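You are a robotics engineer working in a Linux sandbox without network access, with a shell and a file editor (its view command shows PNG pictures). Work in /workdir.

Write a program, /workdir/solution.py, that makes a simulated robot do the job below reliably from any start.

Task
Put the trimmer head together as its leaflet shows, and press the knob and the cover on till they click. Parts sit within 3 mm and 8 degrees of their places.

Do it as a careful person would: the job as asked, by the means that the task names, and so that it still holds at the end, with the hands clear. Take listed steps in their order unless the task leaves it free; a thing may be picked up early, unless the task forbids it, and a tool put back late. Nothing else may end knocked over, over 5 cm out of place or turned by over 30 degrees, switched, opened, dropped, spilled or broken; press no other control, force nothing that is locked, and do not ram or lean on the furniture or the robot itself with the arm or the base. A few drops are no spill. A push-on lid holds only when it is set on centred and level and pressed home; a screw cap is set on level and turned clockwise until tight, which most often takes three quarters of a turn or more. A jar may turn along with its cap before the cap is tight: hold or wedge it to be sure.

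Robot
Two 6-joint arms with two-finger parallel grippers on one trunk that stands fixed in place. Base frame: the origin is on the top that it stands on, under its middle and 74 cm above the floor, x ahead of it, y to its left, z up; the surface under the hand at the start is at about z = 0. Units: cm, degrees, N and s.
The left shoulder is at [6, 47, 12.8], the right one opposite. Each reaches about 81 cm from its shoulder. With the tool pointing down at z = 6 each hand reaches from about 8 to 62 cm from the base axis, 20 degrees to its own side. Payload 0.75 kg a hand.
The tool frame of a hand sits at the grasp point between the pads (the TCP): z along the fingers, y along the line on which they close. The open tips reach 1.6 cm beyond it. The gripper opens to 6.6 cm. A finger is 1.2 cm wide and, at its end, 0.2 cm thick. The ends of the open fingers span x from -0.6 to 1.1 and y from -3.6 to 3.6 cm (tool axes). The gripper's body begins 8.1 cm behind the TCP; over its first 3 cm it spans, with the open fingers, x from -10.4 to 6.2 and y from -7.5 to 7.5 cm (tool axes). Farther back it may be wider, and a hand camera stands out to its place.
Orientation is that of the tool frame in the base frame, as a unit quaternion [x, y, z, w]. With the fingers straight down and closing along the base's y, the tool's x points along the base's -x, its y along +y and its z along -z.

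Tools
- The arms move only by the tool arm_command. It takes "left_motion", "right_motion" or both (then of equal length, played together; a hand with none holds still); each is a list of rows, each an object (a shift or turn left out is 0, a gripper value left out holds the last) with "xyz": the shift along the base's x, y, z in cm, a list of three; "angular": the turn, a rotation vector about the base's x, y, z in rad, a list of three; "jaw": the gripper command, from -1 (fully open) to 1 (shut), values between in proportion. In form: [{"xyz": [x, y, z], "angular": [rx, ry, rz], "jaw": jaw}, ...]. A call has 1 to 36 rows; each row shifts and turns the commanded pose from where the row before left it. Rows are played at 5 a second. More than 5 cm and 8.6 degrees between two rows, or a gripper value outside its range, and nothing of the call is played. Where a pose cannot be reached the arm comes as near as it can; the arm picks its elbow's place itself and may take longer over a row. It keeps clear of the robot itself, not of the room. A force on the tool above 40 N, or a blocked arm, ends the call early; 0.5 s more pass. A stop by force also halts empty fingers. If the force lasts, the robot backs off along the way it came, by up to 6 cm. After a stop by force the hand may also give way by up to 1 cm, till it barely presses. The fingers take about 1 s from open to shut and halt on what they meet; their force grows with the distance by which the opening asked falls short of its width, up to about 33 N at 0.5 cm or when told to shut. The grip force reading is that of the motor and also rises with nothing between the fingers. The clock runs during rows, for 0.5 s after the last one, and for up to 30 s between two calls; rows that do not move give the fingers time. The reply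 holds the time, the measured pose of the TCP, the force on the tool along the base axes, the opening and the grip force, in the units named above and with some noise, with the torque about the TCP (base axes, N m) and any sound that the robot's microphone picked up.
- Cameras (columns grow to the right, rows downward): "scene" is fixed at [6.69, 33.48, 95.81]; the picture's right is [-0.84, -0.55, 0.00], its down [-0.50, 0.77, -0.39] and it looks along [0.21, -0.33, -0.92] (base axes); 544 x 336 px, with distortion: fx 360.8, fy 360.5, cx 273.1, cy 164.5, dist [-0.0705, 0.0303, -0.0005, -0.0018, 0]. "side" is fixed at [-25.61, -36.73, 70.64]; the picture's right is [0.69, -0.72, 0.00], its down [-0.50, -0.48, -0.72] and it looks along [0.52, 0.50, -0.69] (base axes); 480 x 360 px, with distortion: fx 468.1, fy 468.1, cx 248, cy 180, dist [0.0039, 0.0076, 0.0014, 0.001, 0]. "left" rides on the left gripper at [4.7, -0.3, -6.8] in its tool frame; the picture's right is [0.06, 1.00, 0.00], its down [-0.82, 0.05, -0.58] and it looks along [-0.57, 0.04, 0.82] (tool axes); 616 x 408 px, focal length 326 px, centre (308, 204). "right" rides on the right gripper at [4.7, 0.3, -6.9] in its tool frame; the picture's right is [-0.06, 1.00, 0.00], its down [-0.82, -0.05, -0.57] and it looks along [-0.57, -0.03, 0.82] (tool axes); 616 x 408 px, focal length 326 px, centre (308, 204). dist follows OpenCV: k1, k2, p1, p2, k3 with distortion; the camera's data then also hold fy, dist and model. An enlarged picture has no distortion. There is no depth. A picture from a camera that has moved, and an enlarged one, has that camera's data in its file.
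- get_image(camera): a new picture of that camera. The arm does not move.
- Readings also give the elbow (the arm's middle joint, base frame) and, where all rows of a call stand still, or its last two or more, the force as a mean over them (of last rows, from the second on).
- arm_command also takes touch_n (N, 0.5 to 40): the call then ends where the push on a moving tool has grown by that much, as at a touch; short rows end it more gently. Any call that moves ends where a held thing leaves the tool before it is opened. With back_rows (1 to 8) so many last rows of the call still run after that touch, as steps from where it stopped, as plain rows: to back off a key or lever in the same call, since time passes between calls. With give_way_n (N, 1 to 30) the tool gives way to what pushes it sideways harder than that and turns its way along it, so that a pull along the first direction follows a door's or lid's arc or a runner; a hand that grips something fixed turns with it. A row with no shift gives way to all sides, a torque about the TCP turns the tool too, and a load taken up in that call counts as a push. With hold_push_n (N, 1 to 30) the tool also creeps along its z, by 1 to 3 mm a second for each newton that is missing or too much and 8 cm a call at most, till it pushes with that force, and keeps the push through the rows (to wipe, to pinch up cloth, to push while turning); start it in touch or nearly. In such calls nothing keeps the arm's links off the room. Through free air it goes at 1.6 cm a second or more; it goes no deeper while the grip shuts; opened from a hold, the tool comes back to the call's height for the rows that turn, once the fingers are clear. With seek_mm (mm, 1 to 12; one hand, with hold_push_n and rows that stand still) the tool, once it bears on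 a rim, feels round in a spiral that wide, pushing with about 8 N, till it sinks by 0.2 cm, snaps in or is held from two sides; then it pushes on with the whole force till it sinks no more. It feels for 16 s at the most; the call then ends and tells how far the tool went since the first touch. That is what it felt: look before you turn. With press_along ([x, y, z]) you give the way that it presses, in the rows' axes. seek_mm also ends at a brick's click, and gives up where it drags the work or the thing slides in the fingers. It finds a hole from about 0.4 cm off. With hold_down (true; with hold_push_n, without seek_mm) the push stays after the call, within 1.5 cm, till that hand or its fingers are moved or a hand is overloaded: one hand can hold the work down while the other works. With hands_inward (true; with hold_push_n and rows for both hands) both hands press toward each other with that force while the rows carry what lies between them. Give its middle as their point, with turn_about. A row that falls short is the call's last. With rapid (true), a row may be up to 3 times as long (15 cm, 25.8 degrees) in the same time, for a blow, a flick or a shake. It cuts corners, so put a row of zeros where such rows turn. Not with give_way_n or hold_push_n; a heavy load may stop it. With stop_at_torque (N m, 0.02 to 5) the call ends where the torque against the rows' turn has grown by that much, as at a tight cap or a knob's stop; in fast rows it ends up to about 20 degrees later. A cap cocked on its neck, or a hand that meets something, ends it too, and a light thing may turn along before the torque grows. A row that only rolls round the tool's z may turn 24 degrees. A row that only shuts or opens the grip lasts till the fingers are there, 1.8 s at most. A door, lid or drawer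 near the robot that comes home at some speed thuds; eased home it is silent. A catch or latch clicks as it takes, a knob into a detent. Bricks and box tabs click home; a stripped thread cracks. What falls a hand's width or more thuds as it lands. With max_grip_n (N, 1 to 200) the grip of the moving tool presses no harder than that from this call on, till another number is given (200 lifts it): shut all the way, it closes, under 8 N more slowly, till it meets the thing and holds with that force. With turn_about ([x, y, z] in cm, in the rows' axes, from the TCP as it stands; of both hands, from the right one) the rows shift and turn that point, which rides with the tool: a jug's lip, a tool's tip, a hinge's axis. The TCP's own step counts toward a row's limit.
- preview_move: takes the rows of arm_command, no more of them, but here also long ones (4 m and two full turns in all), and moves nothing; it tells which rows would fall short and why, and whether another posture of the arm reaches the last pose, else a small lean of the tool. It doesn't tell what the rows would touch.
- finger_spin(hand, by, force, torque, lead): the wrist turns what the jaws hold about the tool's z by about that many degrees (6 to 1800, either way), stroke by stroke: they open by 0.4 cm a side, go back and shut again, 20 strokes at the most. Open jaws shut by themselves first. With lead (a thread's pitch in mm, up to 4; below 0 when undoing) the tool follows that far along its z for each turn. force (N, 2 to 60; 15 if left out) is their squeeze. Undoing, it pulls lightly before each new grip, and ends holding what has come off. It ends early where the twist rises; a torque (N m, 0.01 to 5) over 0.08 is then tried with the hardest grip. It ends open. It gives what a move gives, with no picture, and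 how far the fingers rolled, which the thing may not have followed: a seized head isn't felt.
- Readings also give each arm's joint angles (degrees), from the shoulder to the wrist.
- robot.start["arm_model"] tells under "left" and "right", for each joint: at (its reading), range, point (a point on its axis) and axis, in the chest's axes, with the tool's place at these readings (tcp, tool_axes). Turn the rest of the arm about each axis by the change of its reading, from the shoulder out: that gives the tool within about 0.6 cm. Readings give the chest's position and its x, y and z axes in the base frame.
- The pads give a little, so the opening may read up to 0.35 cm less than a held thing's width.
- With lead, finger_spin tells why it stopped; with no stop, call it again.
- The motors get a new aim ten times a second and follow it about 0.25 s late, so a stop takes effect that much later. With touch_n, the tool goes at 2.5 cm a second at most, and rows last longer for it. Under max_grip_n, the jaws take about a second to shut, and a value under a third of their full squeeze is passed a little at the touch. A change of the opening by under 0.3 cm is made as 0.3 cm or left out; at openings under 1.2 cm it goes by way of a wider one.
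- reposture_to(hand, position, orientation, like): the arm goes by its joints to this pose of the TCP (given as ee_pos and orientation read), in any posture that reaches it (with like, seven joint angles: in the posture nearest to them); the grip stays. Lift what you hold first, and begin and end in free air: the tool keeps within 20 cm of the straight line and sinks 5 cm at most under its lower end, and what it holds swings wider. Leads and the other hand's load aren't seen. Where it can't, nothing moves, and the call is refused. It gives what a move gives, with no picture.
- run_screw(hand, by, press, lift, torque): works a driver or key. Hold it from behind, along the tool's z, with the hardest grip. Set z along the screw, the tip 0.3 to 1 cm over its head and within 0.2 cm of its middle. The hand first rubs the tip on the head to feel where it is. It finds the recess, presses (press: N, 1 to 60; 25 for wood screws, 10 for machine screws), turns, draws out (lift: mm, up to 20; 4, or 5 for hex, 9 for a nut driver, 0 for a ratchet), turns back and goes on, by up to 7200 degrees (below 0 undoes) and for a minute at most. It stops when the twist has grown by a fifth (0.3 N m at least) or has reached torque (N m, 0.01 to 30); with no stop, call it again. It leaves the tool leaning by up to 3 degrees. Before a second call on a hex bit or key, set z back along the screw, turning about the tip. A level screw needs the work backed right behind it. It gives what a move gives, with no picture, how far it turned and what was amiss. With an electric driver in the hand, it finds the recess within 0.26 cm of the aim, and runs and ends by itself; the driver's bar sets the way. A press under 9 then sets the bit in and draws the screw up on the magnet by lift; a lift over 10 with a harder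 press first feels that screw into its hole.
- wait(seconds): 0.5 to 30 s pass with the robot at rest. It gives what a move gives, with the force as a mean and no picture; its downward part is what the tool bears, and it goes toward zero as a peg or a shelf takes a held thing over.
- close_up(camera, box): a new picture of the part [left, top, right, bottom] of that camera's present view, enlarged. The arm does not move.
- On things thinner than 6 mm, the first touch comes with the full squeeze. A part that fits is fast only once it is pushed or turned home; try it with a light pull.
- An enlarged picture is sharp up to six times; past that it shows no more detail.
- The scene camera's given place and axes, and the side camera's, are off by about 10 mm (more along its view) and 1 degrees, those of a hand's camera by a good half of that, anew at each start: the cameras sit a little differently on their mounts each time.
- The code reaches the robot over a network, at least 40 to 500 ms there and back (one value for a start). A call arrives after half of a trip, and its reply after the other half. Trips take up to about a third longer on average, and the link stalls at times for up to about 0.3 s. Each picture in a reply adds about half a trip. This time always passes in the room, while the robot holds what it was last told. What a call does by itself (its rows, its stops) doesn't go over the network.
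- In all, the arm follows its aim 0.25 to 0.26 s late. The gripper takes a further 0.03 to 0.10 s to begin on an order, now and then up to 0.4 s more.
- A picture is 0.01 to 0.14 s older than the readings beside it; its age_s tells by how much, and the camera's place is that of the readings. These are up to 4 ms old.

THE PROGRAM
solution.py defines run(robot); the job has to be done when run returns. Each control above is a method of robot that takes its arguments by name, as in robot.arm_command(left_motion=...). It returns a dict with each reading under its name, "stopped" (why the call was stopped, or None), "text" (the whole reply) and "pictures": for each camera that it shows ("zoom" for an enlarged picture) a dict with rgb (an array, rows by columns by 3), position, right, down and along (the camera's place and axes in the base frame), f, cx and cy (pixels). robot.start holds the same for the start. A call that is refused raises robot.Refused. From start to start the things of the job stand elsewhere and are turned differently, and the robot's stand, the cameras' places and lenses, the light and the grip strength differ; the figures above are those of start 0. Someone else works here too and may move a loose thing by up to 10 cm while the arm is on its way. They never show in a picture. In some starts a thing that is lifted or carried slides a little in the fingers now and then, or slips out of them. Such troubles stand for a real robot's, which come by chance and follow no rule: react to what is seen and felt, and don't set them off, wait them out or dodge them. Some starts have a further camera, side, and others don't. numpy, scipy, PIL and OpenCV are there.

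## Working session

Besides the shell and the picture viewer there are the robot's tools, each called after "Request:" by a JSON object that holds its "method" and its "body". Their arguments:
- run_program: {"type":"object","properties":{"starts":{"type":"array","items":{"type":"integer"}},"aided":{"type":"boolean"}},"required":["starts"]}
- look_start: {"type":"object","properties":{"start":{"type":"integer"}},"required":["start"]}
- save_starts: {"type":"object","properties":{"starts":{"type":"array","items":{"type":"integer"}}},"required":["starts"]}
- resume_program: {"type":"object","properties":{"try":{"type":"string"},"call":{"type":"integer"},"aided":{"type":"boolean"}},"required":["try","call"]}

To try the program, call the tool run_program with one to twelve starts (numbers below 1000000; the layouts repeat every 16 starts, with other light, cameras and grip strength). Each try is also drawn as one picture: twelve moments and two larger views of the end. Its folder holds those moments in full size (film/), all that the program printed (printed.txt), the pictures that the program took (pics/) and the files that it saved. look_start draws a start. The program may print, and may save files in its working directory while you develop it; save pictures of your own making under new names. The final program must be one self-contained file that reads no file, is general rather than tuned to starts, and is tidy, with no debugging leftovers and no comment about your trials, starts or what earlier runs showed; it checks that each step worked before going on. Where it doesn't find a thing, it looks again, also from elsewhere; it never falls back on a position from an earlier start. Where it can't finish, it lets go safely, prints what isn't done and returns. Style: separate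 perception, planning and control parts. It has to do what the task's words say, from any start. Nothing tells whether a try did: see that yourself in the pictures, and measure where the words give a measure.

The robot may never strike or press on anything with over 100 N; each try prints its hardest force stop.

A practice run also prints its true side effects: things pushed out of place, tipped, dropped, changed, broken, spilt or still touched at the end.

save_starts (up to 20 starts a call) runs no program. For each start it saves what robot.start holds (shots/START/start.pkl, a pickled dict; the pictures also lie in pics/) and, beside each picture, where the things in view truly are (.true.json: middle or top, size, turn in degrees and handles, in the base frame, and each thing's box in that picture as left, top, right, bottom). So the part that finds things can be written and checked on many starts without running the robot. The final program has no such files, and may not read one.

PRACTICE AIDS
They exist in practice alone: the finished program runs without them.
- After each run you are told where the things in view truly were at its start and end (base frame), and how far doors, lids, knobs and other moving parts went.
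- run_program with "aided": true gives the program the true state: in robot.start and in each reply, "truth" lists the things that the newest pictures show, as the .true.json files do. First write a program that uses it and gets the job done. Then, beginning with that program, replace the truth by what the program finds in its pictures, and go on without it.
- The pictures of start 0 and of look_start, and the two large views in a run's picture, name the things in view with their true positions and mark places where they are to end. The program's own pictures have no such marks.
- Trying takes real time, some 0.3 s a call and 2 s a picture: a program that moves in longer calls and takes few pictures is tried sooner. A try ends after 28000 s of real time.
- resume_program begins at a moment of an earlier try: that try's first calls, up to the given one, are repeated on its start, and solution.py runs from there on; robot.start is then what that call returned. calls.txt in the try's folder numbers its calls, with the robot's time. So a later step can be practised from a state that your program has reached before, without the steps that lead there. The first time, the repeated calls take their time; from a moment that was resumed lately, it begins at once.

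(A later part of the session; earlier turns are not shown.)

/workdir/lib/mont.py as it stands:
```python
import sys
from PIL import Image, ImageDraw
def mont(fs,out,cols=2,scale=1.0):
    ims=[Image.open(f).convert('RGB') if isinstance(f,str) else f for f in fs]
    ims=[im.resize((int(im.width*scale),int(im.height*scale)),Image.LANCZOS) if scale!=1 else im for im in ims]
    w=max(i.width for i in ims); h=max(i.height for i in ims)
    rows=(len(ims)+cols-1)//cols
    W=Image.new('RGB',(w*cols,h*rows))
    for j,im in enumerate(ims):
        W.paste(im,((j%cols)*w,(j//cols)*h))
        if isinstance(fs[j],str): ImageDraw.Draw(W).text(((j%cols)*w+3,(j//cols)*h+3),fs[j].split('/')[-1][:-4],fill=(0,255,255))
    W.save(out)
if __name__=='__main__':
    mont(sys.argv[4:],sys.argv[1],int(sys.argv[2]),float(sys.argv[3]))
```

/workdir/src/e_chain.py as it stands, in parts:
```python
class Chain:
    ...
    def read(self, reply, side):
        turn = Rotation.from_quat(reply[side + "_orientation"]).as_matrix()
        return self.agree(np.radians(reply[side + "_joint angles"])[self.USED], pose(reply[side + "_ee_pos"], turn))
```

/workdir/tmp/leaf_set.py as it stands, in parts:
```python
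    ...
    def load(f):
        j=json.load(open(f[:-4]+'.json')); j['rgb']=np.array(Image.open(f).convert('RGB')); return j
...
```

```bash
cd /workdir && cat src/h_bench.py
```

```text
# ----------------------------------------------------------------------------
# Planning
# ----------------------------------------------------------------------------

class Part:
    """A part that lies loose at `rest`, sits in the housing at `seat`, or, with neither, is held or yet to be found."""

    def __init__(self, kind, housing=None):
        self.kind, self.housing = kind, housing
        self.rest = self.seat = self.last = None
        self.searches, self.tried = 0, []

    def lies(self, place):
        """Notes where it rests, and takes it to stand flat on the top if it nearly does."""
        flat = tilt_of(place) < 1.6 * DEG and abs(place[2, 3]) < 0.2
        self.rest, self.seat = upright(*place[:2, 3], 0, yaw_of(place)) if flat else place, None
        self.last, self.searches = apply(place, self.kind.middle), 0

    @property
    def place(self):
        if self.seat is None:
            return self.rest
        return None if self.housing.rest is None else self.housing.rest @ self.seat


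class Bench:
    """What is known of the things on the bench."""

    POST = np.array([(0, 6, 0, 10), (0, 3.5, 0, 80)], float)
    ARM_BASE = np.array([(0, 10.9, 0, 8), (0, 8.8, 0, 18)], float)

    def __init__(self, shoulders):
        self.housing = Part(HOUSING)
        self.parts = [self.housing] + [Part(kind, self.housing) for kind, _ in STEPS]
        self.fixtures = [(np.eye(4), self.POST)] + [(upright(*at[:2]), self.ARM_BASE) for at in shoulders]
        self.leaflet, self.bumps = None, np.zeros((0, 2))

    @property
    def seated(self):
        return [part for part in self.parts if part.seat is not None]

    @property
    def missing(self):
        return [part for part in self.parts if part.seat is None and part.rest is None]

    def loose(self, kind):
        return [part for part in self.parts if part.kind is kind and part.rest is not None]

    def astray(self, part):
        """Whether a loose part lies in or on the housing."""
        return norm((part.last - self.housing.last)[:2]) < HOUSING.radius + part.kind.radius - 0.5

    def steps_left(self):
        return [(kind, seat) for kind, seat in STEPS
                if not any(part.kind is kind and norm(part.seat[:2, 3] - seat[:2, 3]) < 2 for part in self.seated)]

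    def shape_of(self, part):
        """A part's shape, the housing's together with all that sits in it."""
        if part is not self.housing:
            return part.kind.shape
        shape = Shape()
        for kind, place in [(HOUSING, np.eye(4))] + [(other.kind, other.seat) for other in self.seated]:
            shape.add(kind.shape, place)
        return shape

    def others(self, part):
        """The parts in known places, less this one and what sits in it."""
        return [other for other in self.parts if other.place is not None and other is not part
                and not (part is self.housing and other.seat is not None)]

    def around(self, point, part=None):
        """The kinds and poses of the other parts near a point."""
        return [(other.kind, other.place) for other in self.others(part) if norm(other.place[:3, 3] - point) < 16]

    def vacant(self, point, eye):
        """Whether an eye sees a point of the top rather than something that is known."""
        line = point + np.outer(np.arange(0, 45, 1.5), unit(eye[:3, 3] - point))
        return self.gaps(line)[1:].min() > 0.5

    def gaps(self, points, skip=None):
        """How far each point is from the top, the leaflet and each other thing: a row for each thing."""
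        rows = [points[:, 2]]
        if self.leaflet is not None:
            x, y, z = apply(inv(self.leaflet), points).T
            rows.append(np.max([(LEAFLET_SLOPE * z - x) / np.hypot(1, LEAFLET_SLOPE), np.abs(y) - LEAFLET_HALF_WIDTH,
                                z - LEAFLET_HEIGHT, x - 20], axis=0) - 0.7)
        for place, bulk in self.fixtures + [(part.place, part.kind.bulk) for part in self.others(skip)]:
            x, y, z = apply(inv(place), points).T[:, :, None]
            inner, outer, foot, top = bulk.T
            across = np.maximum(np.where(inner > 0, inner - np.hypot(x, y), -np.inf), np.hypot(x, y) - outer)
            along = np.maximum(foot - z, z - top)
            outside = np.hypot(np.maximum(across, 0), np.maximum(along, 0))
            rows.append((outside + np.minimum(np.maximum(across, along), 0)).min(1))
        return np.array(rows)


def hand_down(yaw, lean=(0, 0)):
    """The tool's axes with the fingers down, turned by yaw, and then leant about the base's x and y."""
    return rot([*lean, 0]) @ rot(UP * yaw) @ np.diag([-1.0, 1, -1])


def ranked(options):
    """Options of the form (cost, ...), the cheapest first and without the impossible ones."""
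    return sorted((option for option in options if np.isfinite(option[0])), key=lambda option: option[0])


class Planner:
    """Chooses arms, grasps, viewpoints and ways that the arms can reach and that keep clear of things."""

    RELAY, OVER_ALL = 7.0, 7.0

    def __init__(self, bench, arms):
        self.bench, self.arms = bench, arms

    def gaps(self, tool, hull, skip):
        """How far the hand is from each thing; its body keeps farther off, since things may pass between its points."""
        return (self.bench.gaps(apply(tool, hull), skip) - 0.9 * (hull[:, 2] < -5.95)).min(1)

    def cost(self, arm, tool, hull, skip=None, rise=0.0, room=0.1, margin=1.0):
        """How awkward a pose is, from which the tool must be able to rise by `rise`."""
        angles = arm.angles_for(tool, margin) if lean_of(tool) < 62 * DEG else None
        above = arm.angles_for(raised(tool, rise), margin) if rise and angles is not None else angles
        if above is None:
            return np.inf
        gaps = self.gaps(tool, hull, skip)
        if gaps.min() < room:
            return np.inf
        stretch = max(0.0, 45 * DEG - above[2]) / (12 * DEG)
        return ((lean_of(tool) / 0.22) ** 2 + (angles[5] / 1.8) ** 2 + stretch ** 2
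                + 1.5 * (np.maximum(room + 1.8 - gaps[1:], 0) ** 2).sum())

    def outlooks(self, arm, point, distance, slant=25 * DEG, room=2.5, sways=(0,)):
        """Poses in which the hand's camera sees a point from a distance, `slant` off the tool's axis."""
        out = point[:2] - arm.chain.shoulder[:2]
        bearing = np.arctan2(out[1], out[0])
        ray = np.array([-np.sin(slant), 0, np.cos(slant)])
        hull, options = hand_hull(WIDEST), []
        for yaw, reach, sway in itertools.product(np.arange(-150, 151, 30), (-20, 0, 15, 30, 45), sways):
            turn = hand_down(bearing + yaw * DEG, polar(reach * DEG, bearing - np.pi / 2) + polar(sway * DEG, bearing))
            tool = pose(point - turn @ (arm.calibration.mount[:3, 3] + distance * ray), turn)
            oblique = np.arccos(-(turn @ ray)[2])
            if apply(tool, hull)[:, 2].min() > self.OVER_ALL:
                options.append((self.cost(arm, tool, hull, room=room) + (oblique / 0.4) ** 2, tool))
        return ranked(options)

    def outlook(self, point, distances, arms=None, **how):
        """The best arm and pose for a look at a point, from the first distance that allows one."""
        for distance in distances:
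            for _, arm, tool in ranked((cost, arm, tool) for arm in arms or self.arms
                                       for cost, tool in self.outlooks(arm, point, distance, **how)[:1]):
                return arm, tool
        return None, None

    def picks(self, part):
        """Each arm's best poses for each grasp of a loose part."""
        options, rise, skip = [], part.kind.height / 2 + 2, None if part is self.bench.housing else part
        for arm, grasp in itertools.product(self.arms, part.kind.grasps):
            hull, extra = hand_hull(grasp.opening), grasp.cost + 1.5 * part.tried.count((arm, grasp))
            tools = [part.rest @ alike @ inv(grasp.hold) for alike in part.kind.alike]
            options += ranked((self.cost(arm, tool, hull, skip, rise) + extra, arm, grasp, tool) for tool in tools)[:2]
        return ranked(options)

    def seating(self, arm, part, hold, width, seat, held=False):
        """The cost of fitting a part that is held like this, and its best pose in the housing's frame.

        A hold that is only planned must leave a margin for how it will turn out.
        """
        kind, hull, options = part.kind, hand_hull(width), []
        lean, room, margin = (45 * DEG, -0.25, 0.0) if held else (kind.lean + DEG, 0.05, 1.0)
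        for alike in kind.alike:
            tools = [self.bench.housing.rest @ seat @ alike @ upright(0, 0, 0, turn) @ inv(hold)
                     for turn in {min(kind.turns), max(kind.turns)}]
            if lean_of(tools[0]) < lean:
                cost = max(self.cost(arm, tool, hull, part, kind.entry + 2.5, room, margin) for tool in tools)
                options.append((cost, seat @ alike))
        return (ranked(options) or [(np.inf, None)])[0]

    def fitters(self, part, seat):
        """The arms that can fit a part, with what that costs each of them."""
        level = [grasp for grasp in part.kind.grasps if lean_of(grasp.hold) < part.kind.lean + DEG and grasp.fits]
        costs = {arm: min(self.seating(arm, part, grasp.hold, grasp.width, seat)[0] for grasp in level) for arm in self.arms}
        return {arm: cost for arm, cost in costs.items() if np.isfinite(cost)}

    def stagings(self, part, fitters):
        """Free places on the bench from which one of the fitters goes on with ease, the best first."""
        x, y = (axis.ravel() for axis in np.meshgrid(np.arange(12, 50, 1.5), np.arange(-36, 36.1, 1.5)))
        spots = lifted(np.column_stack([x, y]), 1.0)
        free = self.bench.gaps(spots, part)[1:].min(0)
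        if len(self.bench.bumps):
            free = np.minimum(free, np.linalg.norm(spots[:, None, :2] - self.bench.bumps, axis=2).min(1) + 1)
        free -= part.kind.radius
        extent = 5.0 if part.kind is HOUSING else 0.0
        strain = np.min([self.strain(arm, spots, extent) + cost for arm, cost in fitters.items()], axis=0)
        costs = strain + np.maximum(4.5 - free, 0) ** 2 + np.linalg.norm(spots - self.bench.housing.last, axis=1) / 15
        return [(cost, spot[:2]) for cost, spot in ranked(zip(np.where(free > 1.5, costs, np.inf), spots))]

    @staticmethod
    def strain(arm, spots, extent):
        out = spots[:, :2] - arm.chain.shoulder[:2]
        reach = np.linalg.norm(out, axis=1)
        swing = np.abs(np.arctan2(out[:, 1], out[:, 0])) + extent / reach
        beyond = np.max([reach + extent - 51, 28 - reach + extent, (swing - 66 * DEG) * reach, 0 * reach], axis=0)
        return np.where(beyond < 6, (beyond / 3) ** 2, np.inf)

    def staging(self, arm, part, hold, opening, fitters, keep_off=0.0):
        """Where a held part can be stood upright for one of these arms to take it on; None if nowhere."""
        hull, options = hand_hull(opening), []
        stands = [spin @ alike for spin in spins(12) for alike in part.kind.alike if alike[0, 0] > 0.999]
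        steep = min(lean_of(stand @ inv(hold)) for stand in stands) - 35 * DEG
        reached = [option for option in self.stagings(part, fitters)
                   if norm(option[1] - arm.chain.shoulder[:2]) < 58 + 20 * np.sin(steep + 35 * DEG)
                   and norm(option[1] - self.bench.housing.last[:2]) >= keep_off]
        for cost, spot in reached[:60:2]:
            for stand in stands:
                place = upright(*spot) @ stand
                if steep > 0:
                    place = self.tipped(part.kind, place, place @ inv(hold), min(steep, 18 * DEG))
                options.append((cost + self.cost(arm, place @ inv(hold), hull, part, 2.5), place))
        return (ranked(options) or [(np.inf, None)])[0][1]

    def refuge(self, arm):
        """Where to put a load down again: where it was taken from, if that is still fit for it."""
        load, housing = arm.load, self.bench.housing
        hull, home = hand_hull(load.width + 1.4), upright(*load.origin[:2, 3])
        keep_off = load.part.kind.radius + HOUSING.radius + (10.5 if housing.rest is None else 1)
        if norm(home[:2, 3] - housing.last[:2]) > keep_off:
            places = [home @ spin @ inv(home) @ load.origin for spin in spins(12)]
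            for _, place in ranked((self.cost(arm, place @ inv(load.hold), hull, rise=2), place) for place in places):
                return place
        return self.staging(arm, load.part, load.hold, load.width + 1.4, {arm: 0}, keep_off)

    @staticmethod
    def tipped(kind, place, tool, angle):
        """A part's pose on the edge of its foot, tipped so that the tool leans less."""
        tipped = pose(place[:3, 3], rot(unit(np.cross(tool[:3, 2], -UP)) * angle) @ place[:3, :3])
        return raised(tipped, -apply(tipped, kind.hull)[:, 2].min())

    def routes(self, part, seat, fitters):
        """The picks of a part from which it can go on, to its seat or else by way of a staging place."""
        options, most = [], min(fitters.values()) + self.RELAY
        for cost, arm, grasp, tool in self.picks(part):
            onward = self.seating(arm, part, grasp.hold, grasp.width, seat)[0] if seat is not None and grasp.fits else np.inf
            options.append((cost + min(onward, most), arm, grasp, tool, onward < most))
        for _, arm, grasp, tool, direct in ranked(options):
            if direct or self.staging(arm, part, grasp.hold, grasp.opening, fitters) is not None:
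                yield arm, grasp, tool, direct

    def way(self, arm, goal, hull, skip=None):
        """The joint angles at the corners of the lowest way to a pose that keeps its distance from all things."""
        def gaps(angles):
            return self.gaps(arm.calibration.tool(angles), hull, skip)

        def above(angles, height):
            tool = arm.calibration.tool(angles)
            rise = height - apply(tool, hull)[:, 2].min()
            inward = unit((arm.chain.shoulder - tool[:3, 3]) * (1, 1, 0))
            higher = (arm.angles_for(pose(UP * rise + inward * back) @ tool, 0.5) for back in range(20) if rise > 0.3)
            return next((other for other in higher if other is not None), angles)

        start, end = arm.angles, arm.solve(goal)
        nearest = np.minimum(gaps(start), gaps(end))
        need, options = np.r_[min(nearest[0], self.OVER_ALL), np.minimum(nearest[1:], 2.0)] - 0.2, []
        for height in (0, 3.5, 5, 6.5, 8.5, 11, 15, 20, 28):
            corners = [start, above(start, height), above(end, height), end]
            path = [angles for a, b in zip(corners, corners[1:]) for angles in arm.between(a, b, 1.8)]
            options.append((max((need - gaps(angles)).max() for angles in path), corners))
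            if options[-1][0] <= 0:
                break
        corners = ranked(options)[0][1]
        return [b for a, b in zip(corners, corners[1:]) if b is not a]
```

```bash
cd /workdir && cat src/k_job.py
```

```text
class Job:
    """Puts the trimmer head together step by step, and takes up a step again when it goes wrong."""

    PECKS = [(0, 0), (0, 0), (0, 0.06), (0, -0.06), (0.06, 0), (-0.06, 0), (0.05, 0.1), (-0.05, -0.1), (-0.1, 0.05), (0.1, -0.05)]
    PUSHES = (8, 14, 19, 24, 28, 32)
    PATIENCE = 24

    def __init__(self, robot):
        self.robot, self.scout = robot, Scout(robot)
        self.arms, self.bench, self.planner = self.scout.arms, self.scout.bench, self.scout.planner
        self.mishaps = (Setback, robot.Refused, ArithmeticError, ValueError, cv2.error)

    def run(self):
        troubled = False
        for _ in range(self.PATIENCE):
            try:
                if troubled:
                    self.recover()
                if not self.scout.calibrated:
                    self.scout.prepare()
                while self.bench.steps_left():
                    self.advance()
                break
            except Stuck as reason:
                print("Giving up:", reason)
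                break
            except self.mishaps as setback:
                print("Taking a step up again:", setback)
                troubled = True
        self.withdraw()
        left = [kind.name for kind, _ in self.bench.steps_left()]
        print("Not fitted: " + ", ".join(left) if left else "The trimmer head is together.")

    def advance(self):
        """Fits the next part, or moves it or the housing to where it can be fitted."""
        bench, planner = self.bench, self.planner
        if self.scout.seek():
            return
        kind, seat = bench.steps_left()[0]
        if bench.housing.rest is None or not bench.loose(kind):
            raise Stuck(f"the {kind.name if bench.housing.rest is not None else 'housing'} is nowhere to be seen")
        parts = [part for part in bench.loose(kind) if bench.astray(part)] or bench.loose(kind)
        fitters = planner.fitters(parts[0], seat)
        if fitters:
            best = min(fitters, key=fitters.get)
            part = min(parts, key=lambda part: norm(part.last - best.chain.shoulder))
        else:
            part, seat, fitters = bench.housing, None, dict.fromkeys(self.arms, 0)
        route = next(planner.routes(part, seat, fitters), None)
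        if route is None or not route[3]:
            self.scout.overview()
            route = next(planner.routes(part, seat, fitters), None)
        if route is None:
            part.rest = None
            raise Setback(f"there is no way to take the {part.kind.name}")
        arm, grasp, tool, direct = route
        part.tried.append((arm, grasp))
        self.take(arm, part, grasp, tool)
        if direct:
            part.seat = self.fit(arm, seat)
            if not kind.clicks and self.scout.sits(arm, part) is False:
                part.seat, part.searches = None, 1
                raise Setback(f"the {kind.name} is not in its seat")
        else:
            self.put(arm, planner.staging(arm, part, arm.load.hold, grasp.opening, fitters))

    def take(self, arm, part, grasp, tool):
        """Grasps a loose part and lifts it."""
        def look(doubt):
            if not self.scout.measure(Sight(arm), part, doubt):
                part.rest = None
                raise Setback(f"the {kind.name} is not where it was")
            return min((part.rest @ alike @ inv(grasp.hold) for alike in kind.alike), key=lambda other: norm(gap(tool, other)))

        kind = part.kind
        clear = apply(part.rest, kind.hull)[:, 2].max() + 1.0 - apply(tool, TIP)[2]
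        for back in (7, 4, 2):
            far = raised(tool, clear) @ pose(-back * UP)
            if np.isfinite(self.planner.cost(arm, far, hand_hull(WIDEST), part, room=1.0)):
                self.scout.move(arm, far, WIDEST)
                tool = look(1.5)
                break
        self.scout.move(arm, raised(tool, clear), grasp.opening, pace=2.0)
        arm.settle(raised(tool, clear), within=0.15)
        tool = look(0.8)
        arm.go(tool, 0.7)
        arm.settle(tool)
        look(0.4)
        arm.jaws(0, kind.grip)
        if abs(arm.opening - grasp.width + 0.1) > 0.35 or not self.scout.measure(Sight(arm), part, 0.5):
            part.rest = None
            raise Setback(f"the {kind.name} is not in the fingers as it should be")
        arm.load, part.rest = Load(part, inv(arm.tool) @ part.rest, arm.opening), None
        self.lift(arm)

    def lift(self, arm, least=1.5):
        """Takes the hand straight up, till it and its load are clear of the housing."""
        points, housing = apply(arm.tool, arm.hull()), self.bench.housing
        over = np.linalg.norm(points[:, :2] - housing.last[:2], axis=1) < HOUSING.radius + 0.5
        top = max([HOUSING.height] + [part.seat[2, 3] + part.kind.height for part in self.bench.seated])
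        arm.rise(max(least, top + 1 - points[over, 2].min(initial=np.inf)))

    def watch(self, arm, doubt):
        """Looks at what the hand holds and, given how far off it may be, at the housing."""
        sight, housing = Sight(arm), self.bench.housing
        if not self.scout.measure_hold(sight, arm.load):
            raise Setback(f"the {arm.load.part.kind.name} is not seen in the fingers")
        if self.scout.measure(sight, housing, doubt, arm.load) is False and not self.scout.measure(
                sight, housing, 2.0, arm.load, any_turn=True):
            housing.rest = None
            raise Setback("the housing is not where it was")

    def peer(self, arm, above):
        """Looks at the housing from above it, or from beside that pose if the load is so wide as to hide it."""
        if arm.load.part.kind.radius > 3:
            asides = [above @ pose(polar(8.5, angle * DEG).tolist() + [0]) for angle in (90, -90, 60, -60)]
            options = ranked((self.planner.cost(arm, aside, arm.hull(), room=1) + norm(gap(arm.tool, aside)[:3]) / 4, aside)
                             for aside in asides)
            if options:
                self.scout.move(arm, options[0][1], pace=2.5)
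                return self.watch(arm, 1.2)
        self.scout.move(arm, above, pace=2.5)
        self.watch(arm, 1.2)

    def fit(self, arm, seat):
        """Sets the held part into the housing and lets go; gives its pose there."""
        def goal(rise, turn=0.0, shift=(0, 0)):
            return self.bench.housing.rest @ pose((*shift, rise)) @ seat @ upright(0, 0, 0, turn) @ inv(load.hold)

        def height():
            return (arm.tool @ load.hold)[2, 3] - seat[2, 3]

        def sink(shift):
            """Lowers the part; where it is held up, presses it lightly and tries its turns. Gives the last of them."""
            free = True
            for turn in kind.turns:
                stalled = False
                while not stalled:
                    before = height()
                    if free:
                        arm.go(goal(max(before - 0.45, -0.2), turn, shift), 0.15, free=False)
                    else:
                        arm.press(goal(before, turn, shift), load.hold[:3, 3], 3.5)
                    moved = before - height() > 0.15
                    stalled, free = not (moved or free), moved
                    if height() < (0.38 if stalled else 0.2):
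                        return turn
            return turn

        load, kind, first = arm.load, arm.load.part.kind, arm.load.part.kind.turns[0]
        home = 0.6 if kind.clicks else kind.entry * 0.6
        seat = self.planner.seating(arm, load.part, load.hold, load.width, seat, held=True)[1]
        if seat is None:
            raise Setback(f"the {kind.name} can't be fitted as it is held")
        for attempt, shift in enumerate(self.PECKS):
            if attempt == 0 or kind.radius > 3 and attempt % 2 == 0:
                self.peer(arm, goal(kind.entry + 2.5, first))
                self.scout.move(arm, goal(kind.entry + 2.5, first), pace=2.5)
            arm.go(goal(kind.entry + 0.7, first), 0.6)
            arm.settle(goal(kind.entry + 0.7, first), load.hold[:3, 3])
            self.watch(arm, 0.5)
            arm.go(goal(kind.entry + 0.3, first, shift), 0.3)
            arm.settle(goal(kind.entry + 0.3, first, shift), load.hold[:3, 3], 0.04, 10)
            turn = sink(shift)
            if height() < home:
                self.watch(arm, 0.5)
                if height() < home and self.push_home(arm, lambda: goal(height(), turn)):
                    self.let_go(arm)
                    return seat @ upright(0, 0, 0, turn)
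            arm.go(raised(arm.tool, kind.entry + 0.5 - height()), 0.4, free=False)
        self.bench.housing.rest = None
        raise Setback(f"the {kind.name} does not go in")

    def push_home(self, arm, here):
        """Presses the held part down, a snap fit till it clicks; tells whether that worked."""
        load, before = arm.load, arm.clicks
        if load.part.kind.clicks:
            arm.jaws(0)
        for force in self.PUSHES if load.part.kind.clicks else (3,):
            arm.press(here(), load.hold[:3, 3], force)
            if arm.clicks > before:
                break
        arm.press(here(), load.hold[:3, 3], 0)
        return arm.clicks > before or not load.part.kind.clicks

    def let_go(self, arm):
        load, arm.load = arm.load, None
        place = arm.tool @ load.hold
        load.part.last = apply(place, load.part.kind.middle)
        arm.jaws(min(load.width + 1.4, WIDEST))
        arm.rise(load.part.kind.highest(place) + 1.2 - apply(arm.tool, TIP)[2])

    def put(self, arm, place):
        """Stands the held part on the bench."""
        load = arm.load
        if place is None:
            place = load.part.kind.resting(load.origin[:3, 3], (arm.tool @ load.hold)[:3, :3])
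        self.scout.move(arm, raised(place, 1.5) @ inv(load.hold), pace=2.5)
        self.scout.measure_hold(Sight(arm), load)
        arm.go(raised(place, 0.4) @ inv(load.hold), 0.5)
        arm.go(raised(place, -0.25) @ inv(load.hold), 0.2, free=False)
        self.let_go(arm)

    def recover(self):
        """Gets the hands clear and empty."""
        for arm in self.arms:
            if arm.load:
                arm.jaws(0, arm.load.part.kind.grip)
                self.lift(arm)
                self.put(arm, self.planner.refuge(arm))
                continue
            arm.jaws(min(arm.opening + 1.4, WIDEST))
            if self.bench.housing.last is not None and apply(arm.tool, TIP)[2] < 9:
                self.lift(arm, 3)

    def withdraw(self):
        """Lets go of what is still held, and takes the hands away."""
        for action in [self.recover] * any(arm.load for arm in self.arms) + [partial(self.scout.park, arm) for arm in self.arms]:
            try:
                action()
            except self.mishaps as setback:
                print("Could not withdraw:", setback)


def run(robot):
    Job(robot).run()
```

```bash
cd /workdir && cat src/i_arm.py; cat src/c_parts.py
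```

```text
# ----------------------------------------------------------------------------
# Control
# ----------------------------------------------------------------------------

class Setback(Exception):
    """Something went otherwise than planned; the job looks again and goes on."""


class Blocked(Setback):
    """An arm met something, or couldn't go where it was sent."""


class Stuck(Exception):
    """The job can't go on."""


class Load:
    """A part in the fingers, with its pose in the tool's frame and the place that it was taken from."""

    def __init__(self, part, hold, width):
        self.part, self.hold, self.width, self.origin = part, hold, width, part.rest


class Arm:
    """Moves one arm so that its tool truly gets where it should, in spite of the joints' friction."""

    GRAIN = np.radians([0.2, 0.25, 0.25, 0, 0, 0])
    STIFFNESS = np.array([4300, 26500, 22700, 1040, 3700, 1040])
    LOW, HIGH = np.radians([-75, -41, 22, -82, 18, -164]), np.radians([75, 69, 168, 82, 124, 164])
    MARGIN = np.radians([1.5, 2, 8, 2, 2, 4])
    FLICK = np.radians([0, 0, 0, 0, 0, 1.5])

    def __init__(self, robot, side):
        self.robot, self.side, self.chain = robot, side, Chain(robot.start, side)
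        self.take(robot.start)
        self.clicks, self.refused, self.load, self.drift = 0, [], None, 0.0
        self.aim = self.angles + self.sag(self.angles)
        tool = self.chain.at(self.aim)
        plumb = self.chain.solve(pose(tool[:3, 3], hand_down(yaw_of(tool[:3, :3] @ hand_down(0)))))
        if lean_of(tool) < 3 * DEG and plumb is not None:
            self.aim = plumb
        told = Picture(robot.start["pictures"][side]).told
        self.calibration = Calibration(self.chain, inv(self.chain.at(self.angles)) @ told)

    def take(self, reply):
        self.reply, self.angles = reply, self.chain.read(reply, self.side)
        self.opening = reply[self.side + "_gripper_width"]

    @property
    def tool(self):
        return self.calibration.tool(self.angles)

    def hull(self, opening=None):
        """Points all over the hand and what it holds, in the tool's frame."""
        hand = hand_hull(max(self.opening, opening or 0))
        return hand if self.load is None else np.vstack([hand, apply(self.load.hold, self.load.part.kind.hull)])

    @staticmethod
    def lever(angles):
        """How far the wrist is from the shoulder, seen from above."""
        return 30.6 * np.sin(angles[1] + 0.195) + 30 * np.sin(angles[1] + angles[2])

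    def sag(self, angles):
        """How far the aim must lie above the joints to bear the arm's weight."""
        return np.radians([0, 0.3 - 0.031 * self.lever(angles), -0.55, 0, 0, 0])

    def lag(self, angles):
        """How far the aim must lead the joints to overcome their friction."""
        return np.radians([0.25, max(0.013 * self.lever(angles), 0.3), 0.32, 0, 0, 0])

    def angles_for(self, tool, margin=1.0):
        """The joint angles for a pose, if it lies within the arm's range by a margin."""
        angles, spare = self.calibration.angles(tool), margin * self.MARGIN
        if angles is None or (angles < self.LOW + spare).any() or (angles > self.HIGH - spare).any():
            return None
        return None if any(np.abs(angles - other).max() < 8 * DEG for other in self.refused) else angles

    def between(self, a, b, pace, easing=False):
        """Joint angles from a to b, with the wrist going steadily round the shoulder."""
        chain, zeros = self.chain, self.calibration.zeros
        x, y, z = np.transpose([apply(chain.at(angles + zeros), chain.wrist) - chain.shoulder for angles in (a, b)])
        first, last = np.column_stack([np.hypot(x, y), np.arctan2(y, x), z])
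        length = max(norm((last - first) * (1, first[0], 1)), norm(gap(chain.at(a), chain.at(b))[:3]))
        count = int((1.3 if easing else 1) * max(length / pace, np.abs(b - a).max() / 0.13)) + 1
        shares, path = np.arange(1, count + 1) / count, []
        for share in np.sin(shares * np.pi / 2) if easing else shares:
            blend, (radius, bearing, height) = a + share * (b - a), first + share * (last - first)
            turn = chain.at(blend + zeros)[:3, :3]
            angles = chain.solve(pose(chain.shoulder + np.r_[polar(radius, bearing), height] - turn @ chain.wrist, turn))
            path.append(blend if angles is None else blend + wrap(angles - zeros - blend))
        return path

    def play(self, aims, opening=None, **options):
        """Sends joint aims as rows."""
        rows = []
        for aim in aims:
            step = gap(self.chain.at(self.aim), self.chain.at(aim))
            pieces = int(max(norm(step[:3]) / 4.9, norm(step[3:]) / 0.145)) + 1
            rows += [{"xyz": (step[:3] / pieces).tolist(), "angular": (step[3:] / pieces).tolist()}] * pieces
            self.aim = aim
        if opening is not None:
            rows[0] = dict(rows[0], jaw=float(np.clip(1 - 2 * opening / WIDEST, -1, 1)))
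        for first in range(0, len(rows), 36):
            self.take(self.robot.arm_command(**{self.side + "_motion": rows[first:first + 36]}, **options))
            self.clicks += bool(re.search("heard:.*(snap|click)", self.reply["text"]))
            if self.load and self.opening < self.load.width - 0.4:
                self.lose()
            if self.reply["stopped"] or "out of reach" in self.reply["text"]:
                self.aim = self.angles + self.sag(self.angles)
                raise Blocked(f"the {self.side} arm stopped: {self.reply['stopped'] or 'out of reach'}")

    def lose(self):
        """Notes that the load has left the fingers."""
        load, self.load = self.load, None
        load.part.last, load.part.searches = apply(self.tool, TIP), 1
        self.aim = self.angles + self.sag(self.angles)
        raise Setback(f"the {load.part.kind.name} slipped out of the fingers")

    def follow(self, path, opening=None, free=True):
        """Takes the joints along a path, each led by as much as its friction holds it back.

        Rows are steps, so the robot's aim is known only by reckoning; in free air, what the joints miss corrects it.
        """
        steps = np.diff([self.angles, *path], axis=0)
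        ways = np.sign(steps) * (np.abs(steps).sum(0) > self.GRAIN)
        aims = [angles + self.sag(angles) + self.lag(angles) * way for angles, way in zip(path, ways)]
        self.play(aims + [aims[-1] + self.FLICK, aims[-1]], opening)
        if free:
            telling = np.r_[np.abs(ways[-1, :3]), 1, 1, 1]
            self.correct(0.35 * telling * np.clip(path[-1] - self.angles, -2.5 * DEG, 2.5 * DEG))

    def correct(self, amount):
        self.aim, self.drift = self.aim - amount, self.drift + amount

    def travel(self, corners, pace=3.5, opening=None, free=True):
        legs = zip([self.angles] + corners, corners)
        self.follow([angles for a, b in legs for angles in self.between(a, b, pace, easing=True)], opening, free)

    def solve(self, target):
        angles = self.calibration.angles(target)
        if angles is None:
            raise Setback(f"a pose is beyond the {self.side} arm")
        return angles

    def go(self, target, pace, opening=None, free=True):
        self.travel([self.solve(target)], pace, opening, free)

    def rise(self, height, pace=0.8):
        """Goes straight up, or as nearly so as the arm's length allows."""
        inward = unit((self.chain.shoulder - self.tool[:3, 3]) * (1, 1, 0))
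        targets = [pose(height * (UP + inward * back)) @ self.tool for back in np.arange(0, 1.5, 0.1)]
        target = next((target for target in targets if self.angles_for(target, 0) is not None), targets[0])
        self.travel([np.clip(self.solve(target), self.LOW, self.HIGH)], pace)

    def trimmed(self, target, point):
        """Angles for a pose, with the wrist making up for steps too small for the large joints."""
        goal = self.solve(target)
        stuck = np.where(np.abs(goal - self.angles) > self.GRAIN, 0, self.angles - goal)
        jacobian = self.chain.jacobian(goal, point)[[0, 1, 5]]
        return goal + stuck - np.r_[0, 0, 0, np.linalg.lstsq(jacobian[:, 3:], jacobian @ stuck, rcond=None)[0]]

    def miss(self, target, point=TIP):
        return apply(target, point) - apply(self.tool, point)

    def settle(self, target, point=TIP, within=0.1, tries=8):
        """Corrects till a point of the tool is where the pose has it, but doesn't push on against something."""
        misses, drift = [], self.drift
        for _ in range(tries):
            miss = self.miss(target, point)
            if norm(miss[:2]) < within and abs(miss[2]) < 0.25:
                break
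            misses.append(norm(miss))
            if len(misses) > 2 and min(misses) > max(0.6, 0.85 * misses[0]):
                self.correct(drift - self.drift)
                self.refused.append(self.angles)
                raise Blocked(f"something holds the {self.side} hand up")
            self.follow([self.trimmed(target, point)])

    def press(self, target, point, force):
        """Pushes straight down at a point of the tool, by aiming each joint beyond the pose as its spring needs."""
        angles = self.solve(target)
        torques = -force * self.chain.jacobian(angles, point)[2]
        aim = angles + self.sag(angles) + torques / self.STIFFNESS + self.lag(angles) * np.clip(torques / 50, -1, 1)
        self.play([self.aim + share * (aim - self.aim) for share in (0.34, 0.67, 1, 1)])

    def jaws(self, opening, force=200):
        self.play([self.aim] * 6, opening, max_grip_n=force)


def housing_shape():
    """The x axis runs through the eyelet slots; the notches for the cover lie on the y axis."""
    shape, rim, floor = Shape(), 3.8, 0.4
    for mirror in [(1, 1), (1, -1), (-1, 1), (-1, -1)]:
        walls, slots, notches = [], [], []
        for radius, flat, corner, foot in [(5.2, 5.05, 1.24, 0), (4.8, 4.65, 1.19, floor)]:
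            notch = np.arccos(1.06 / radius)
            arc = polar(radius, np.linspace(np.arctan2(corner, flat), notch, 14))
            walls.append(np.vstack([(flat, 0.74), arc]) * mirror)
            slots.append(np.array([(flat, 0), (flat, 0.74)]) * mirror)
            notches.append(polar(radius, np.linspace(np.pi / 2, notch, 4)) * mirror)
            for outline, top in [(walls[-1], rim), (slots[-1], 2.0), (notches[-1], 2.9)]:
                shape.strip(lifted(outline, top), lifted(outline, foot))
                shape.line(lifted(outline, foot))
        for (outer, inner), top in [(walls, rim), (slots, 2.0), (notches, 2.9)]:
            shape.line(lifted(np.vstack([outer, inner[::-1]]), top), closed=top == rim)
            shape.strip(lifted(outer, top), lifted(inner, top))
            if top < rim:
                cheek = lifted([outer[-1], inner[-1]], top), lifted([outer[-1], inner[-1]], rim)
                shape.strip(*cheek)
                for edge in zip(*cheek):
                    shape.line(edge)
    shape.turned([(0, floor), (4.85, floor)], [])
    shape.flanks.append((5.2, 0, 5.2, 2.9))
    post = polar(0.855, np.arange(6) * 60 * DEG)
    shape.prism(lifted(post, floor), lifted(post, 1.38), lines=False)
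    shape.line(lifted(post, 1.38), closed=True)
    shape.turned([(0.74, 1.38), (0.6, 1.56), (0, 1.56)], [1])
    return shape


def eyelet_shape():
    """Two flanges with a web between them; the line's hole runs along x."""
    shape = Shape()
    for x0, x1, half, corner in [(-0.24, 0.24, 0.705, 0.05), (0.24, 0.487, 1.0, 0.18), (-0.24, -0.487, 1.0, 0.18)]:
        centres = np.array([(1, 1), (-1, 1), (-1, -1), (1, -1)]) * (half - corner, 0.9 - corner) + (0, 0.9)
        outline = np.vstack([polar(corner, (k + np.linspace(0, 1, 4)) * np.pi / 2) + c for k, c in enumerate(centres)])
        shape.prism(*(np.roll(lifted(outline, x), 1, axis=1) for x in (x0, x1)), corners=[])
        shape.wires += [(np.array([(x0, y, z), (x1, y, z)]), corner) for y, z in centres]
    for x in (-0.488, 0.488):
        shape.line(np.roll(lifted(polar(0.315, np.arange(24) * 15 * DEG) + (0, 0.9), x), 1, axis=1), closed=True)
    x, y, _ = shape.creases.mean(1).T
    flush = (np.abs(x) < 0.3) & (np.abs(y) < 0.1)
    shape.creases = shape.creases[~flush]
    return shape


def turned_shape(profile, rings, flanks):
    shape = Shape()
    shape.turned(profile, rings, flanks)
    return shape


def cover_shape():
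    """The y axis runs through the two tabs and the pads that mark them."""
    shape = turned_shape([(2.305, 1.1), (4.9, 1.1), (4.9, 0.8), (5.2, 0.8), (5.2, 1.28), (2.7, 1.28), (2.7, 2.58),
                          (2.305, 2.58), (2.305, 1.1)], [0, 3, 4, 5, 6, 7], [3, 5])
    arc = np.linspace(-0.193, 0.193, 5) + np.pi / 2
    for side in (1, -1):
        shape.line(lifted(np.array([(0.67, 5.1), (0.67, 4.27), (-0.67, 4.27), (-0.67, 5.1)]) * side, 1.32))
        tab = np.vstack([polar(5.2, arc), polar(4.84, arc[::-1])]) * side
        shape.prism(lifted(tab, 0), lifted(tab, 0.8), lines=False)
        shape.line(lifted(tab, 0), closed=True)
        for k in (0, 4, 5, 9):
            shape.line([[*tab[k], 0], [*tab[k], 0.8]])
    return shape


def spring_shape():
    shape, turns = Shape(), np.arange(73) / 12
    heights = np.interp(turns, [0, 0.917, 5.083, 6], [0.122, 0.305, 2.295, 2.478])
    shape.wire(lifted(polar(0.896, turns * 2 * np.pi), heights), 0.101)
    return shape


def hub_shape():
    return turned_shape([(0, 0), (1.3, 0), (1.3, 2.18), (1.14, 2.18), (1.054, 2.11), (1.054, 1.41), (0, 1.41)],
                        [1, 2, 3, 4, 5], [1])


def spool_shape():
    return turned_shape([(0, 3), (1.364, 3), (1.364, 0.16), (1.51, 0), (4.15, 0), (4.15, 0.32), (3.8, 0.32), (3.8, 2.3),
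                         (4.15, 2.3), (4.15, 2.61), (1.7, 2.61), (1.7, 4.17), (1.55, 4.32), (0, 4.32)],
                        [2, 3, 4, 5, 8, 9, 10, 11, 12], [4, 8, 10])


def knob_shape():
    return turned_shape([(0, 1.7), (1.75, 1.7), (1.75, 0), (2.6, 0), (2.6, 0.19), (2.2, 0.19), (2.2, 2.3), (2.046, 2.62),
                         (1.2, 2.76), (0, 2.8)], [3, 4, 5, 7], [3, 5, 6])


def finger_shape(opening):
    """Both fingers, in the tool's frame."""
    shape = Shape()
    for side in (1, -1):
        def point(x, up, out=0.0):
            return x, side * (0.506 * opening - 0.027 + 0.099 * up + out), 1.6 - up

        def section(up, half, thick):
            return np.array([point(half, up), point(-half, up), point(-half, up, thick), point(half, up, thick)])

        tip, knuckle = section(0, 0.507, 0.163), section(4, 1.62, 1.6)
        shape.prism(tip, knuckle, lines=False)
        shape.line(tip, closed=True)
        for k in (0, 1, 3):
            shape.line([tip[k], knuckle[k]])
        shape.line([point(0.63, 3.98, -0.002), point(0, 1.78, -0.002), point(-1.11, 5.78, -0.002)])
        sections = [knuckle, section(4.9, 1.9, 2.05), section(5.5, 2.8, 2.3), section(7.5, 2.9, 2.2)]
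        for a, b in zip(sections, sections[1:]):
            shape.prism(a, b, lines=False)
    slant = pose((0.36, 0, 1.6), rot([0, 4.4 * DEG, 0])) @ pose((0, 0, -1.6))
    shape.faces, shape.creases = apply(slant, shape.faces), apply(slant, shape.creases)
    return shape


def hand_hull(opening):
    """Points all over the hand's outside, in the tool's frame."""
    sections = [(0, 0.51, 0.16), (0.7, 0.7, 0.41), (1.4, 0.9, 0.67), (2.2, 1.12, 0.95), (3, 1.35, 1.24), (4, 1.62, 1.6),
                (5.5, 2.8, 2.3), (7.5, 2.9, 2.2)]
    points = [(0.36 - 0.077 * up + along * half, side * (opening / 2 + 0.1 * up + out), 1.6 - up)
              for up, half, thick in sections for along in (-1, 0, 1) for side in (1, -1) for out in (0, thick)]
    for xs, ys, zs in [((-3.5, 0, 3.5), np.linspace(-7.7, 7.7, 8), (-7.8,)), ((-3.5, 3.5), (-7.7, 0, 7.7), (-10, -12)),
                       ((-10.6, -8.3, -6), (-2.7, -0.9, 0.9, 2.7), (-9,)), ((-10.6,), (-2.7, -0.9, 0.9, 2.7), (-11.5, -14)),
                       ((4, 6.4), (-1.4, 0, 1.4), (-6, -9)), ((-4.5, 4.5), (-4.5, 4.5), (-17, -23))]:
        points += itertools.product(xs, ys, zs)
    return np.array(points)


TIP = np.array([0.33, 0, 1.6])
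WIDEST = 6.6


class Grasp:
    """A way to hold a part: its pose in the tool's frame, its width between the pads, and how ill it suits."""

    ONLY_TO_MOVE = 12.0

    def __init__(self, tips, width, yaw, lean, play, cost):
        turn = rot(UP * yaw) @ rot([0, lean, 0]) @ np.diag([-1.0, 1, -1])
        self.hold = inv(pose(np.add(tips, 0.4 * abs(np.sin(lean)) * UP) - turn @ TIP, turn))
        self.width, self.opening, self.cost = width, min(width + 2 * play, WIDEST), cost
        self.fits = cost < self.ONLY_TO_MOVE


def grasps(tips, width, yaws=(0,), most=50, play=1.0, cost=0.0):
    """Grasps that lean by up to so many degrees about the line on which the fingers close."""
    return [Grasp(tips, width, yaw * DEG, lean * DEG, play, cost) for yaw in yaws for lean in range(-most, most + 1, 10)]


def spins(count):
    return [upright(0, 0, 0, 2 * np.pi * k / count) for k in range(count)]


class Kind:
    """A kind of part.

    bulk: rings (inner radius, outer radius, foot, top) that enclose it
    alike: the poses in which it is the same as in its own
    period: the turn about its axis after which it looks the same; None for any
    seats: its poses in the housing's frame
    entry: how far above its seat it first meets the other parts
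    turns: the turns about its axis, in degrees, to try while it is held up on the way in
    lean: by how many degrees the tool may lean while it is fitted
    grip: the force that it is held with
    """

    def __init__(self, name, shape, colour, bulk, alike, holds, period=None, seats=(), entry=0.0, turns=(0, 0),
                 lean=20, grip=15, flips=False, clicks=False):
        self.name, self.shape, self.colour, self.bulk = name, shape, colour, np.array(bulk, float)
        self.grasps, self.period, self.seats, self.entry = holds, period, seats, entry
        self.turns, self.lean, self.grip, self.clicks = np.radians(turns), lean * DEG, grip, clicks
        self.radius, self.height = self.bulk[:, 1].max(), self.bulk[:, 3].max()
        self.middle = UP * self.height / 2
        flip = pose(UP * self.height, rot([np.pi, 0, 0]))
        self.alike = alike + [flip @ other for other in alike] * flips
        self.hull = np.vstack([lifted(polar(radius, np.arange(16) * np.pi / 8), z)
                               for _, radius, foot, top in bulk for z in (foot, top)] + [np.zeros(3)])

    def resting(self, at, turn=np.eye(3)):
        """Its pose on the bench, turned like this and with its middle over a point."""
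        return pose(np.r_[at[:2] - (turn @ self.middle)[:2], -self.lowest(pose(turn=turn))], turn)

    def lowest(self, place):
        return place[2, 3] + (self.shape.faces @ place[2, :3]).min()

    def highest(self, place):
        return place[2, 3] + (self.shape.faces @ place[2, :3]).max()

    def standing(self, at):
        """Guesses at its pose when upright; large parts need but one, since their round edges fit in any turn."""
        yaws = np.arange(12) * self.period / 12 if self.period and self.radius < 3 else [0.0]
        return [upright(at[0], at[1], 0, yaw) for yaw in yaws]

    def toppled(self, at):
        """Guesses at its pose when it has fallen over."""
        side = rot([0, np.pi / 2, 0])
        if self is EYELET:
            turns = [(side, 12, np.pi), (rot([np.pi / 2, 0, 0]), 12, np.pi)]
        elif self is SPRING:
            turns = [(side @ spin[:3, :3], 12, np.pi) for spin in spins(3)]
        else:
            turns = [(side @ side, 1, 0), (side, 24, 2 * np.pi)] if self.radius < 3 else []
        return [self.resting(at, rot(UP * span * k / count) @ turn) for turn, count, span in turns for k in range(count)]


HOUSING = Kind("housing", housing_shape(), "black", [(4.65, 5.2, 0, 3.8), (0, 5.2, 0, 0.4), (0, 0.86, 0, 1.56)], spins(2),
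               sum((grasps([*polar(5.0, at * DEG), 2.1], 0.4, [at + 90, at - 90], 30, 0.7) for at in (30, 58, 122, 150)), []),
               np.pi)
EYELET = Kind("eyelet", eyelet_shape(), "metal", [(0, 1.0, 0, 1.8)], spins(2),
              grasps(0.6 * UP, 0.975, [90]) + grasps(0.6 * UP, 2.0) + grasps(0.6 * UP, 1.15, [72, 108], cost=Grasp.ONLY_TO_MOVE), np.pi,
              [upright(4.85, 0, 2.0), upright(-4.85, 0, 2.0)], 1.8, lean=30, flips=True)
HUB = Kind("hub", hub_shape(), "metal", [(0, 1.3, 0, 2.2)], spins(24), grasps(0.8 * UP, 2.6, play=0.8),
           None, [upright(0, 0, 0.4)], 1.16, [turn + past for turn in range(-30, 31, 6) for past in (3, 0)], grip=28)
SPRING = Kind("spring", spring_shape(), "metal", [(0, 1.0, 0, 2.6)], spins(24), grasps(1.2 * UP, 2.0, play=0.8),
              2 * np.pi, [upright(0, 0, 1.81)], 0.77, flips=True)
SPOOL = Kind("spool", spool_shape(), "white", [(0, 4.15, 0, 2.6), (0, 1.7, 0, 4.3)], spins(24), grasps(2.95 * UP, 3.4, most=40),
             None, [upright(0, 0, 0.95)], 3.46, (0, 6, -6, 6, -6))
KNOB = Kind("knob", knob_shape(), "orange", [(0, 2.6, 0, 0.2), (0, 2.2, 0, 2.8)], spins(24), grasps(0.9 * UP, 4.4),
            None, [upright(0, 0, 3.56)], 1.75, clicks=True)
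COVER = Kind("cover", cover_shape(), "blue", [(0, 5.2, 0, 1.3), (0, 2.7, 0, 2.6)], spins(2),
             grasps(1.6 * UP, 5.4, (0, 30, 150), 40) + grasps(1.6 * UP, 5.4, (60, 90, 120), 40, cost=2), np.pi,
             [upright(0, 0, 3.0)], 2.3, (0, 1.5, -1.5, 3, -3), clicks=True)
LEAFLET_HALF_WIDTH, LEAFLET_HEIGHT, LEAFLET_SLOPE = 21.0, 26.5, 0.506
STEPS = [(kind, seat) for kind in (EYELET, HUB, SPRING, SPOOL, KNOB, COVER) for seat in kind.seats]
```

```bash
cd /workdir && cat lib/static.py && cat lib/dev.py | head -80 && cat > tmp/leaf2.py <<'EOF'
exec(open('/workdir/lib/static.py').read())
S=pickle.load(open('tmp/leaf_set.pkl','rb'))
print(len(S), S[0].keys() if isinstance(S[0],dict) else [type(x) for x in S[0]])
EOF
python3 tmp/leaf2.py
```

```text
exec(open('/workdir/lib/dev.py').read())
class Dummy:
    def __init__(s, start): s.start=start
def setup(n, zeros=None):
    start=pickle.load(open(f'/workdir/shots/{n}/start.pkl','rb'))
    scout=Scout(Dummy(start))
    if zeros is not None:
        for a,z in zip(scout.arms,zeros): a.calibration.set(np.r_[np.radians(z),np.zeros(12)])
    truth={}
    for f in glob.glob(f'/workdir/shots/{n}/pics/*.true.json'):
        t=json.load(open(f))
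        for th in (t if isinstance(t,list) else t.get('things',[])): truth[th['name']]=th
    return scout,truth
def things(n):
    out=[]
    for f in sorted(glob.glob(f'/workdir/shots/{n}/pics/*.true.json')):
        for t in json.load(open(f))['things']:
            if not any(t['name']==o['name'] and norm(np.subtract(t['centre'],o['centre']))<0.5 for o in out): out.append(t)
    return out
def laid(n,zeros=None):
    scout,_=setup(n,zeros); b=scout.bench
    for t in things(n):
        name=t['name'].split()[-1]; c=t['centre']
        if name=='leaflet':
            yaw=(t['yaw']+90)*DEG; b.leaflet=upright(c[0],c[1],0,yaw)@pose((-9.65,0,0)); continue
        p=[p for p in b.parts if p.kind.name==name and p.rest is None]
        if p and t['size'][2]<5: p[0].lies(upright(c[0],c[1],0,t['yaw']*DEG))
    pic=Picture(scout.robot.start['pictures']['scene'])
    return scout
import sys,glob,pickle,json,os
sys.path.insert(0,'/workdir/lib')
from PIL import Image, ImageDraw
from mont import mont
for f in sorted(glob.glob('/workdir/src/*.py')):
    exec(compile(open(f).read(),f,'exec'))
np.set_printoptions(precision=3,suppress=True,linewidth=170)
def overlay(pic,items,label='',crop=None,scale=1):
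    im=Image.fromarray(pic.rgb)
    if scale!=1: im=im.resize((im.width*scale,im.height*scale),Image.BICUBIC)
    d=ImageDraw.Draw(im)
    for shape,place,screens in items:
        o=Outline(pic,shape,place,screens,spacing=5/scale)
        if not len(o): continue
        o.search(5); m,t=o.misses(place,1.2)
        for (u,v),w in zip((o.pixels+.5)*scale-.5,t):
            d.point([(round(u),round(v)),(round(u)+1,round(v))],fill=(0,255,0) if w>0.4 else (255,0,255))
    if crop is not None: im=im.crop([c*scale for c in crop]); d=ImageDraw.Draw(im)
    d.text((3,14),label,fill=(0,255,255))
    return im
def lastrun(): return sorted(glob.glob('/workdir/runs/*'))[-1]
def rundir(n): return glob.glob(f'/workdir/runs/{n:03d}_*')[0] if isinstance(n,int) else '/workdir/runs/'+n
def views(n):
    """groups of pictures taken from one spot in an experiment log"""
    L=pickle.load(open(rundir(n)+'/log.pkl','rb')); out=[]; st=None; cur=None; truth=None
    for e in L:
        if 'left_ee_pos' in e['r']: st=e['r']; cur=None
        if e['name'] in('get_image','close_up'):
            cam=e['kw']['camera']; p=Picture(list(e['pics'].values())[0])
            if cur is None or cur['cam']!=cam:
                cur=dict(cam=cam,pics=[],st=st,tag=e.get('tag',''),start=L[0]['r'],truth=e['r'].get('truth')); out.append(cur)
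            cur['pics'].append(p)
    return out
def bundle(make,params,items,free,rounds=(3,2,1.2,1.0,1.0),verbose=True):
    """items: dicts with pics, place, screens. Fits shape parameters and the poses."""
    params=dict(params); free=list(free); p0=np.array([params[k] for k in free])
    for sigma in rounds:
        cache={}
        def get(kw):
            key=str(kw)
            if key not in cache: cache[key]=(make(**params,**kw),[make(**{**params,k:params[k]+1e-3},**kw) for k in free])
            return cache[key]
        outs=[]
        for it in items:
            os_=[]
            for p in it['pics']:
                shape,shapes=get(getattr(p,'kw',{}))
                eye=inv(it['place'])[:3,3]; s0=shape.segments(eye); ds=[(s.segments(eye)-s0)/1e-3 for s in shapes]
                o=Outline(p,shape,it['place'],it.get('screens'),spacing=3)
                if not len(o): continue
                o.search(3*sigma+2); o.base=o.points.copy()
                o.D=np.stack([d[o.index,0]*(1-o.share)+d[o.index,1]*o.share for d in ds],-1); os_.append(o)
            outs.append(os_)
        x=np.zeros(len(free)); n=len(free)
        for _ in range(12):
            N=n+6*len(items); H=np.eye(N)*1e-1; g=np.zeros(N); H[:n,:n]+=np.eye(n)*30; g[:n]+=30*(p0-np.array([params[k] for k in free])-x)
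            for i,(it,os_) in enumerate(zip(items,outs)):
                idx=np.r_[np.arange(n),n+6*i+np.arange(6)]
                if 'spread' in it:
                    S=np.diag(1/np.array(it['spread'])**2); H[np.ix_(idx[n:],idx[n:])]+=S; g[idx[n:]]+=S@untwist(inv(it['place'])@it['prior'])
                for o in os_:
                    o.points=o.base+o.D@x
                    m,t=o.misses(it['place'],sigma); J=o.jacobian(it['place'])
                    J=np.column_stack([np.einsum('ij,ijk->ik',J[:,:3],o.D),J])
                    H[np.ix_(idx,idx)]+=(J.T*t)@J; g[idx]+=(J.T*t)@m
            d=np.linalg.solve(H,g)*1.3; x+=d[:n]
            for i,it in enumerate(items): it['place']=it['place']@twist(d[n+6*i:n+6*i+6])
        for k,v in zip(free,x): params[k]+=v
    sd=np.sqrt(np.diag(np.linalg.inv(H)))[:n]
    for it,os_ in zip(items,outs):
        it['share']=np.concatenate([o.misses(it['place'],1.2)[1] for o in os_]).mean() if os_ else 0
    if verbose:
        print('  '.join(f'{k}={params[k]:.3f}({s*1000:.0f})' for k,s in zip(free,sd))); print('shares',np.round([it['share'] for it in items],2))
    return params
def plot(series,xl=None,yl=None,size=(380,280),title='',lines=False):
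    im=Image.new('RGB',size,'white'); d=ImageDraw.Draw(im); X=np.concatenate([np.ravel(s[0]) for s in series]); Y=np.concatenate([np.ravel(s[1]) for s in series])
    xl=xl or (X.min(),X.max()+1e-9); yl=yl or (Y.min(),Y.max()+1e-9)
    f=lambda x,y:(30+(x-xl[0])/(xl[1]-xl[0])*(size[0]-40),size[1]-20-(y-yl[0])/(yl[1]-yl[0])*(size[1]-35))
    def ticks(l):
        s=10**np.floor(np.log10((l[1]-l[0])/4)); s*=[k for k in(1,2,5,10) if (l[1]-l[0])/(s*k)<=9][0]; return np.arange(np.ceil(l[0]/s)*s,l[1],s)
54 dict_keys(['name', 'n', 'near', 'fixed', 'truth'])
```

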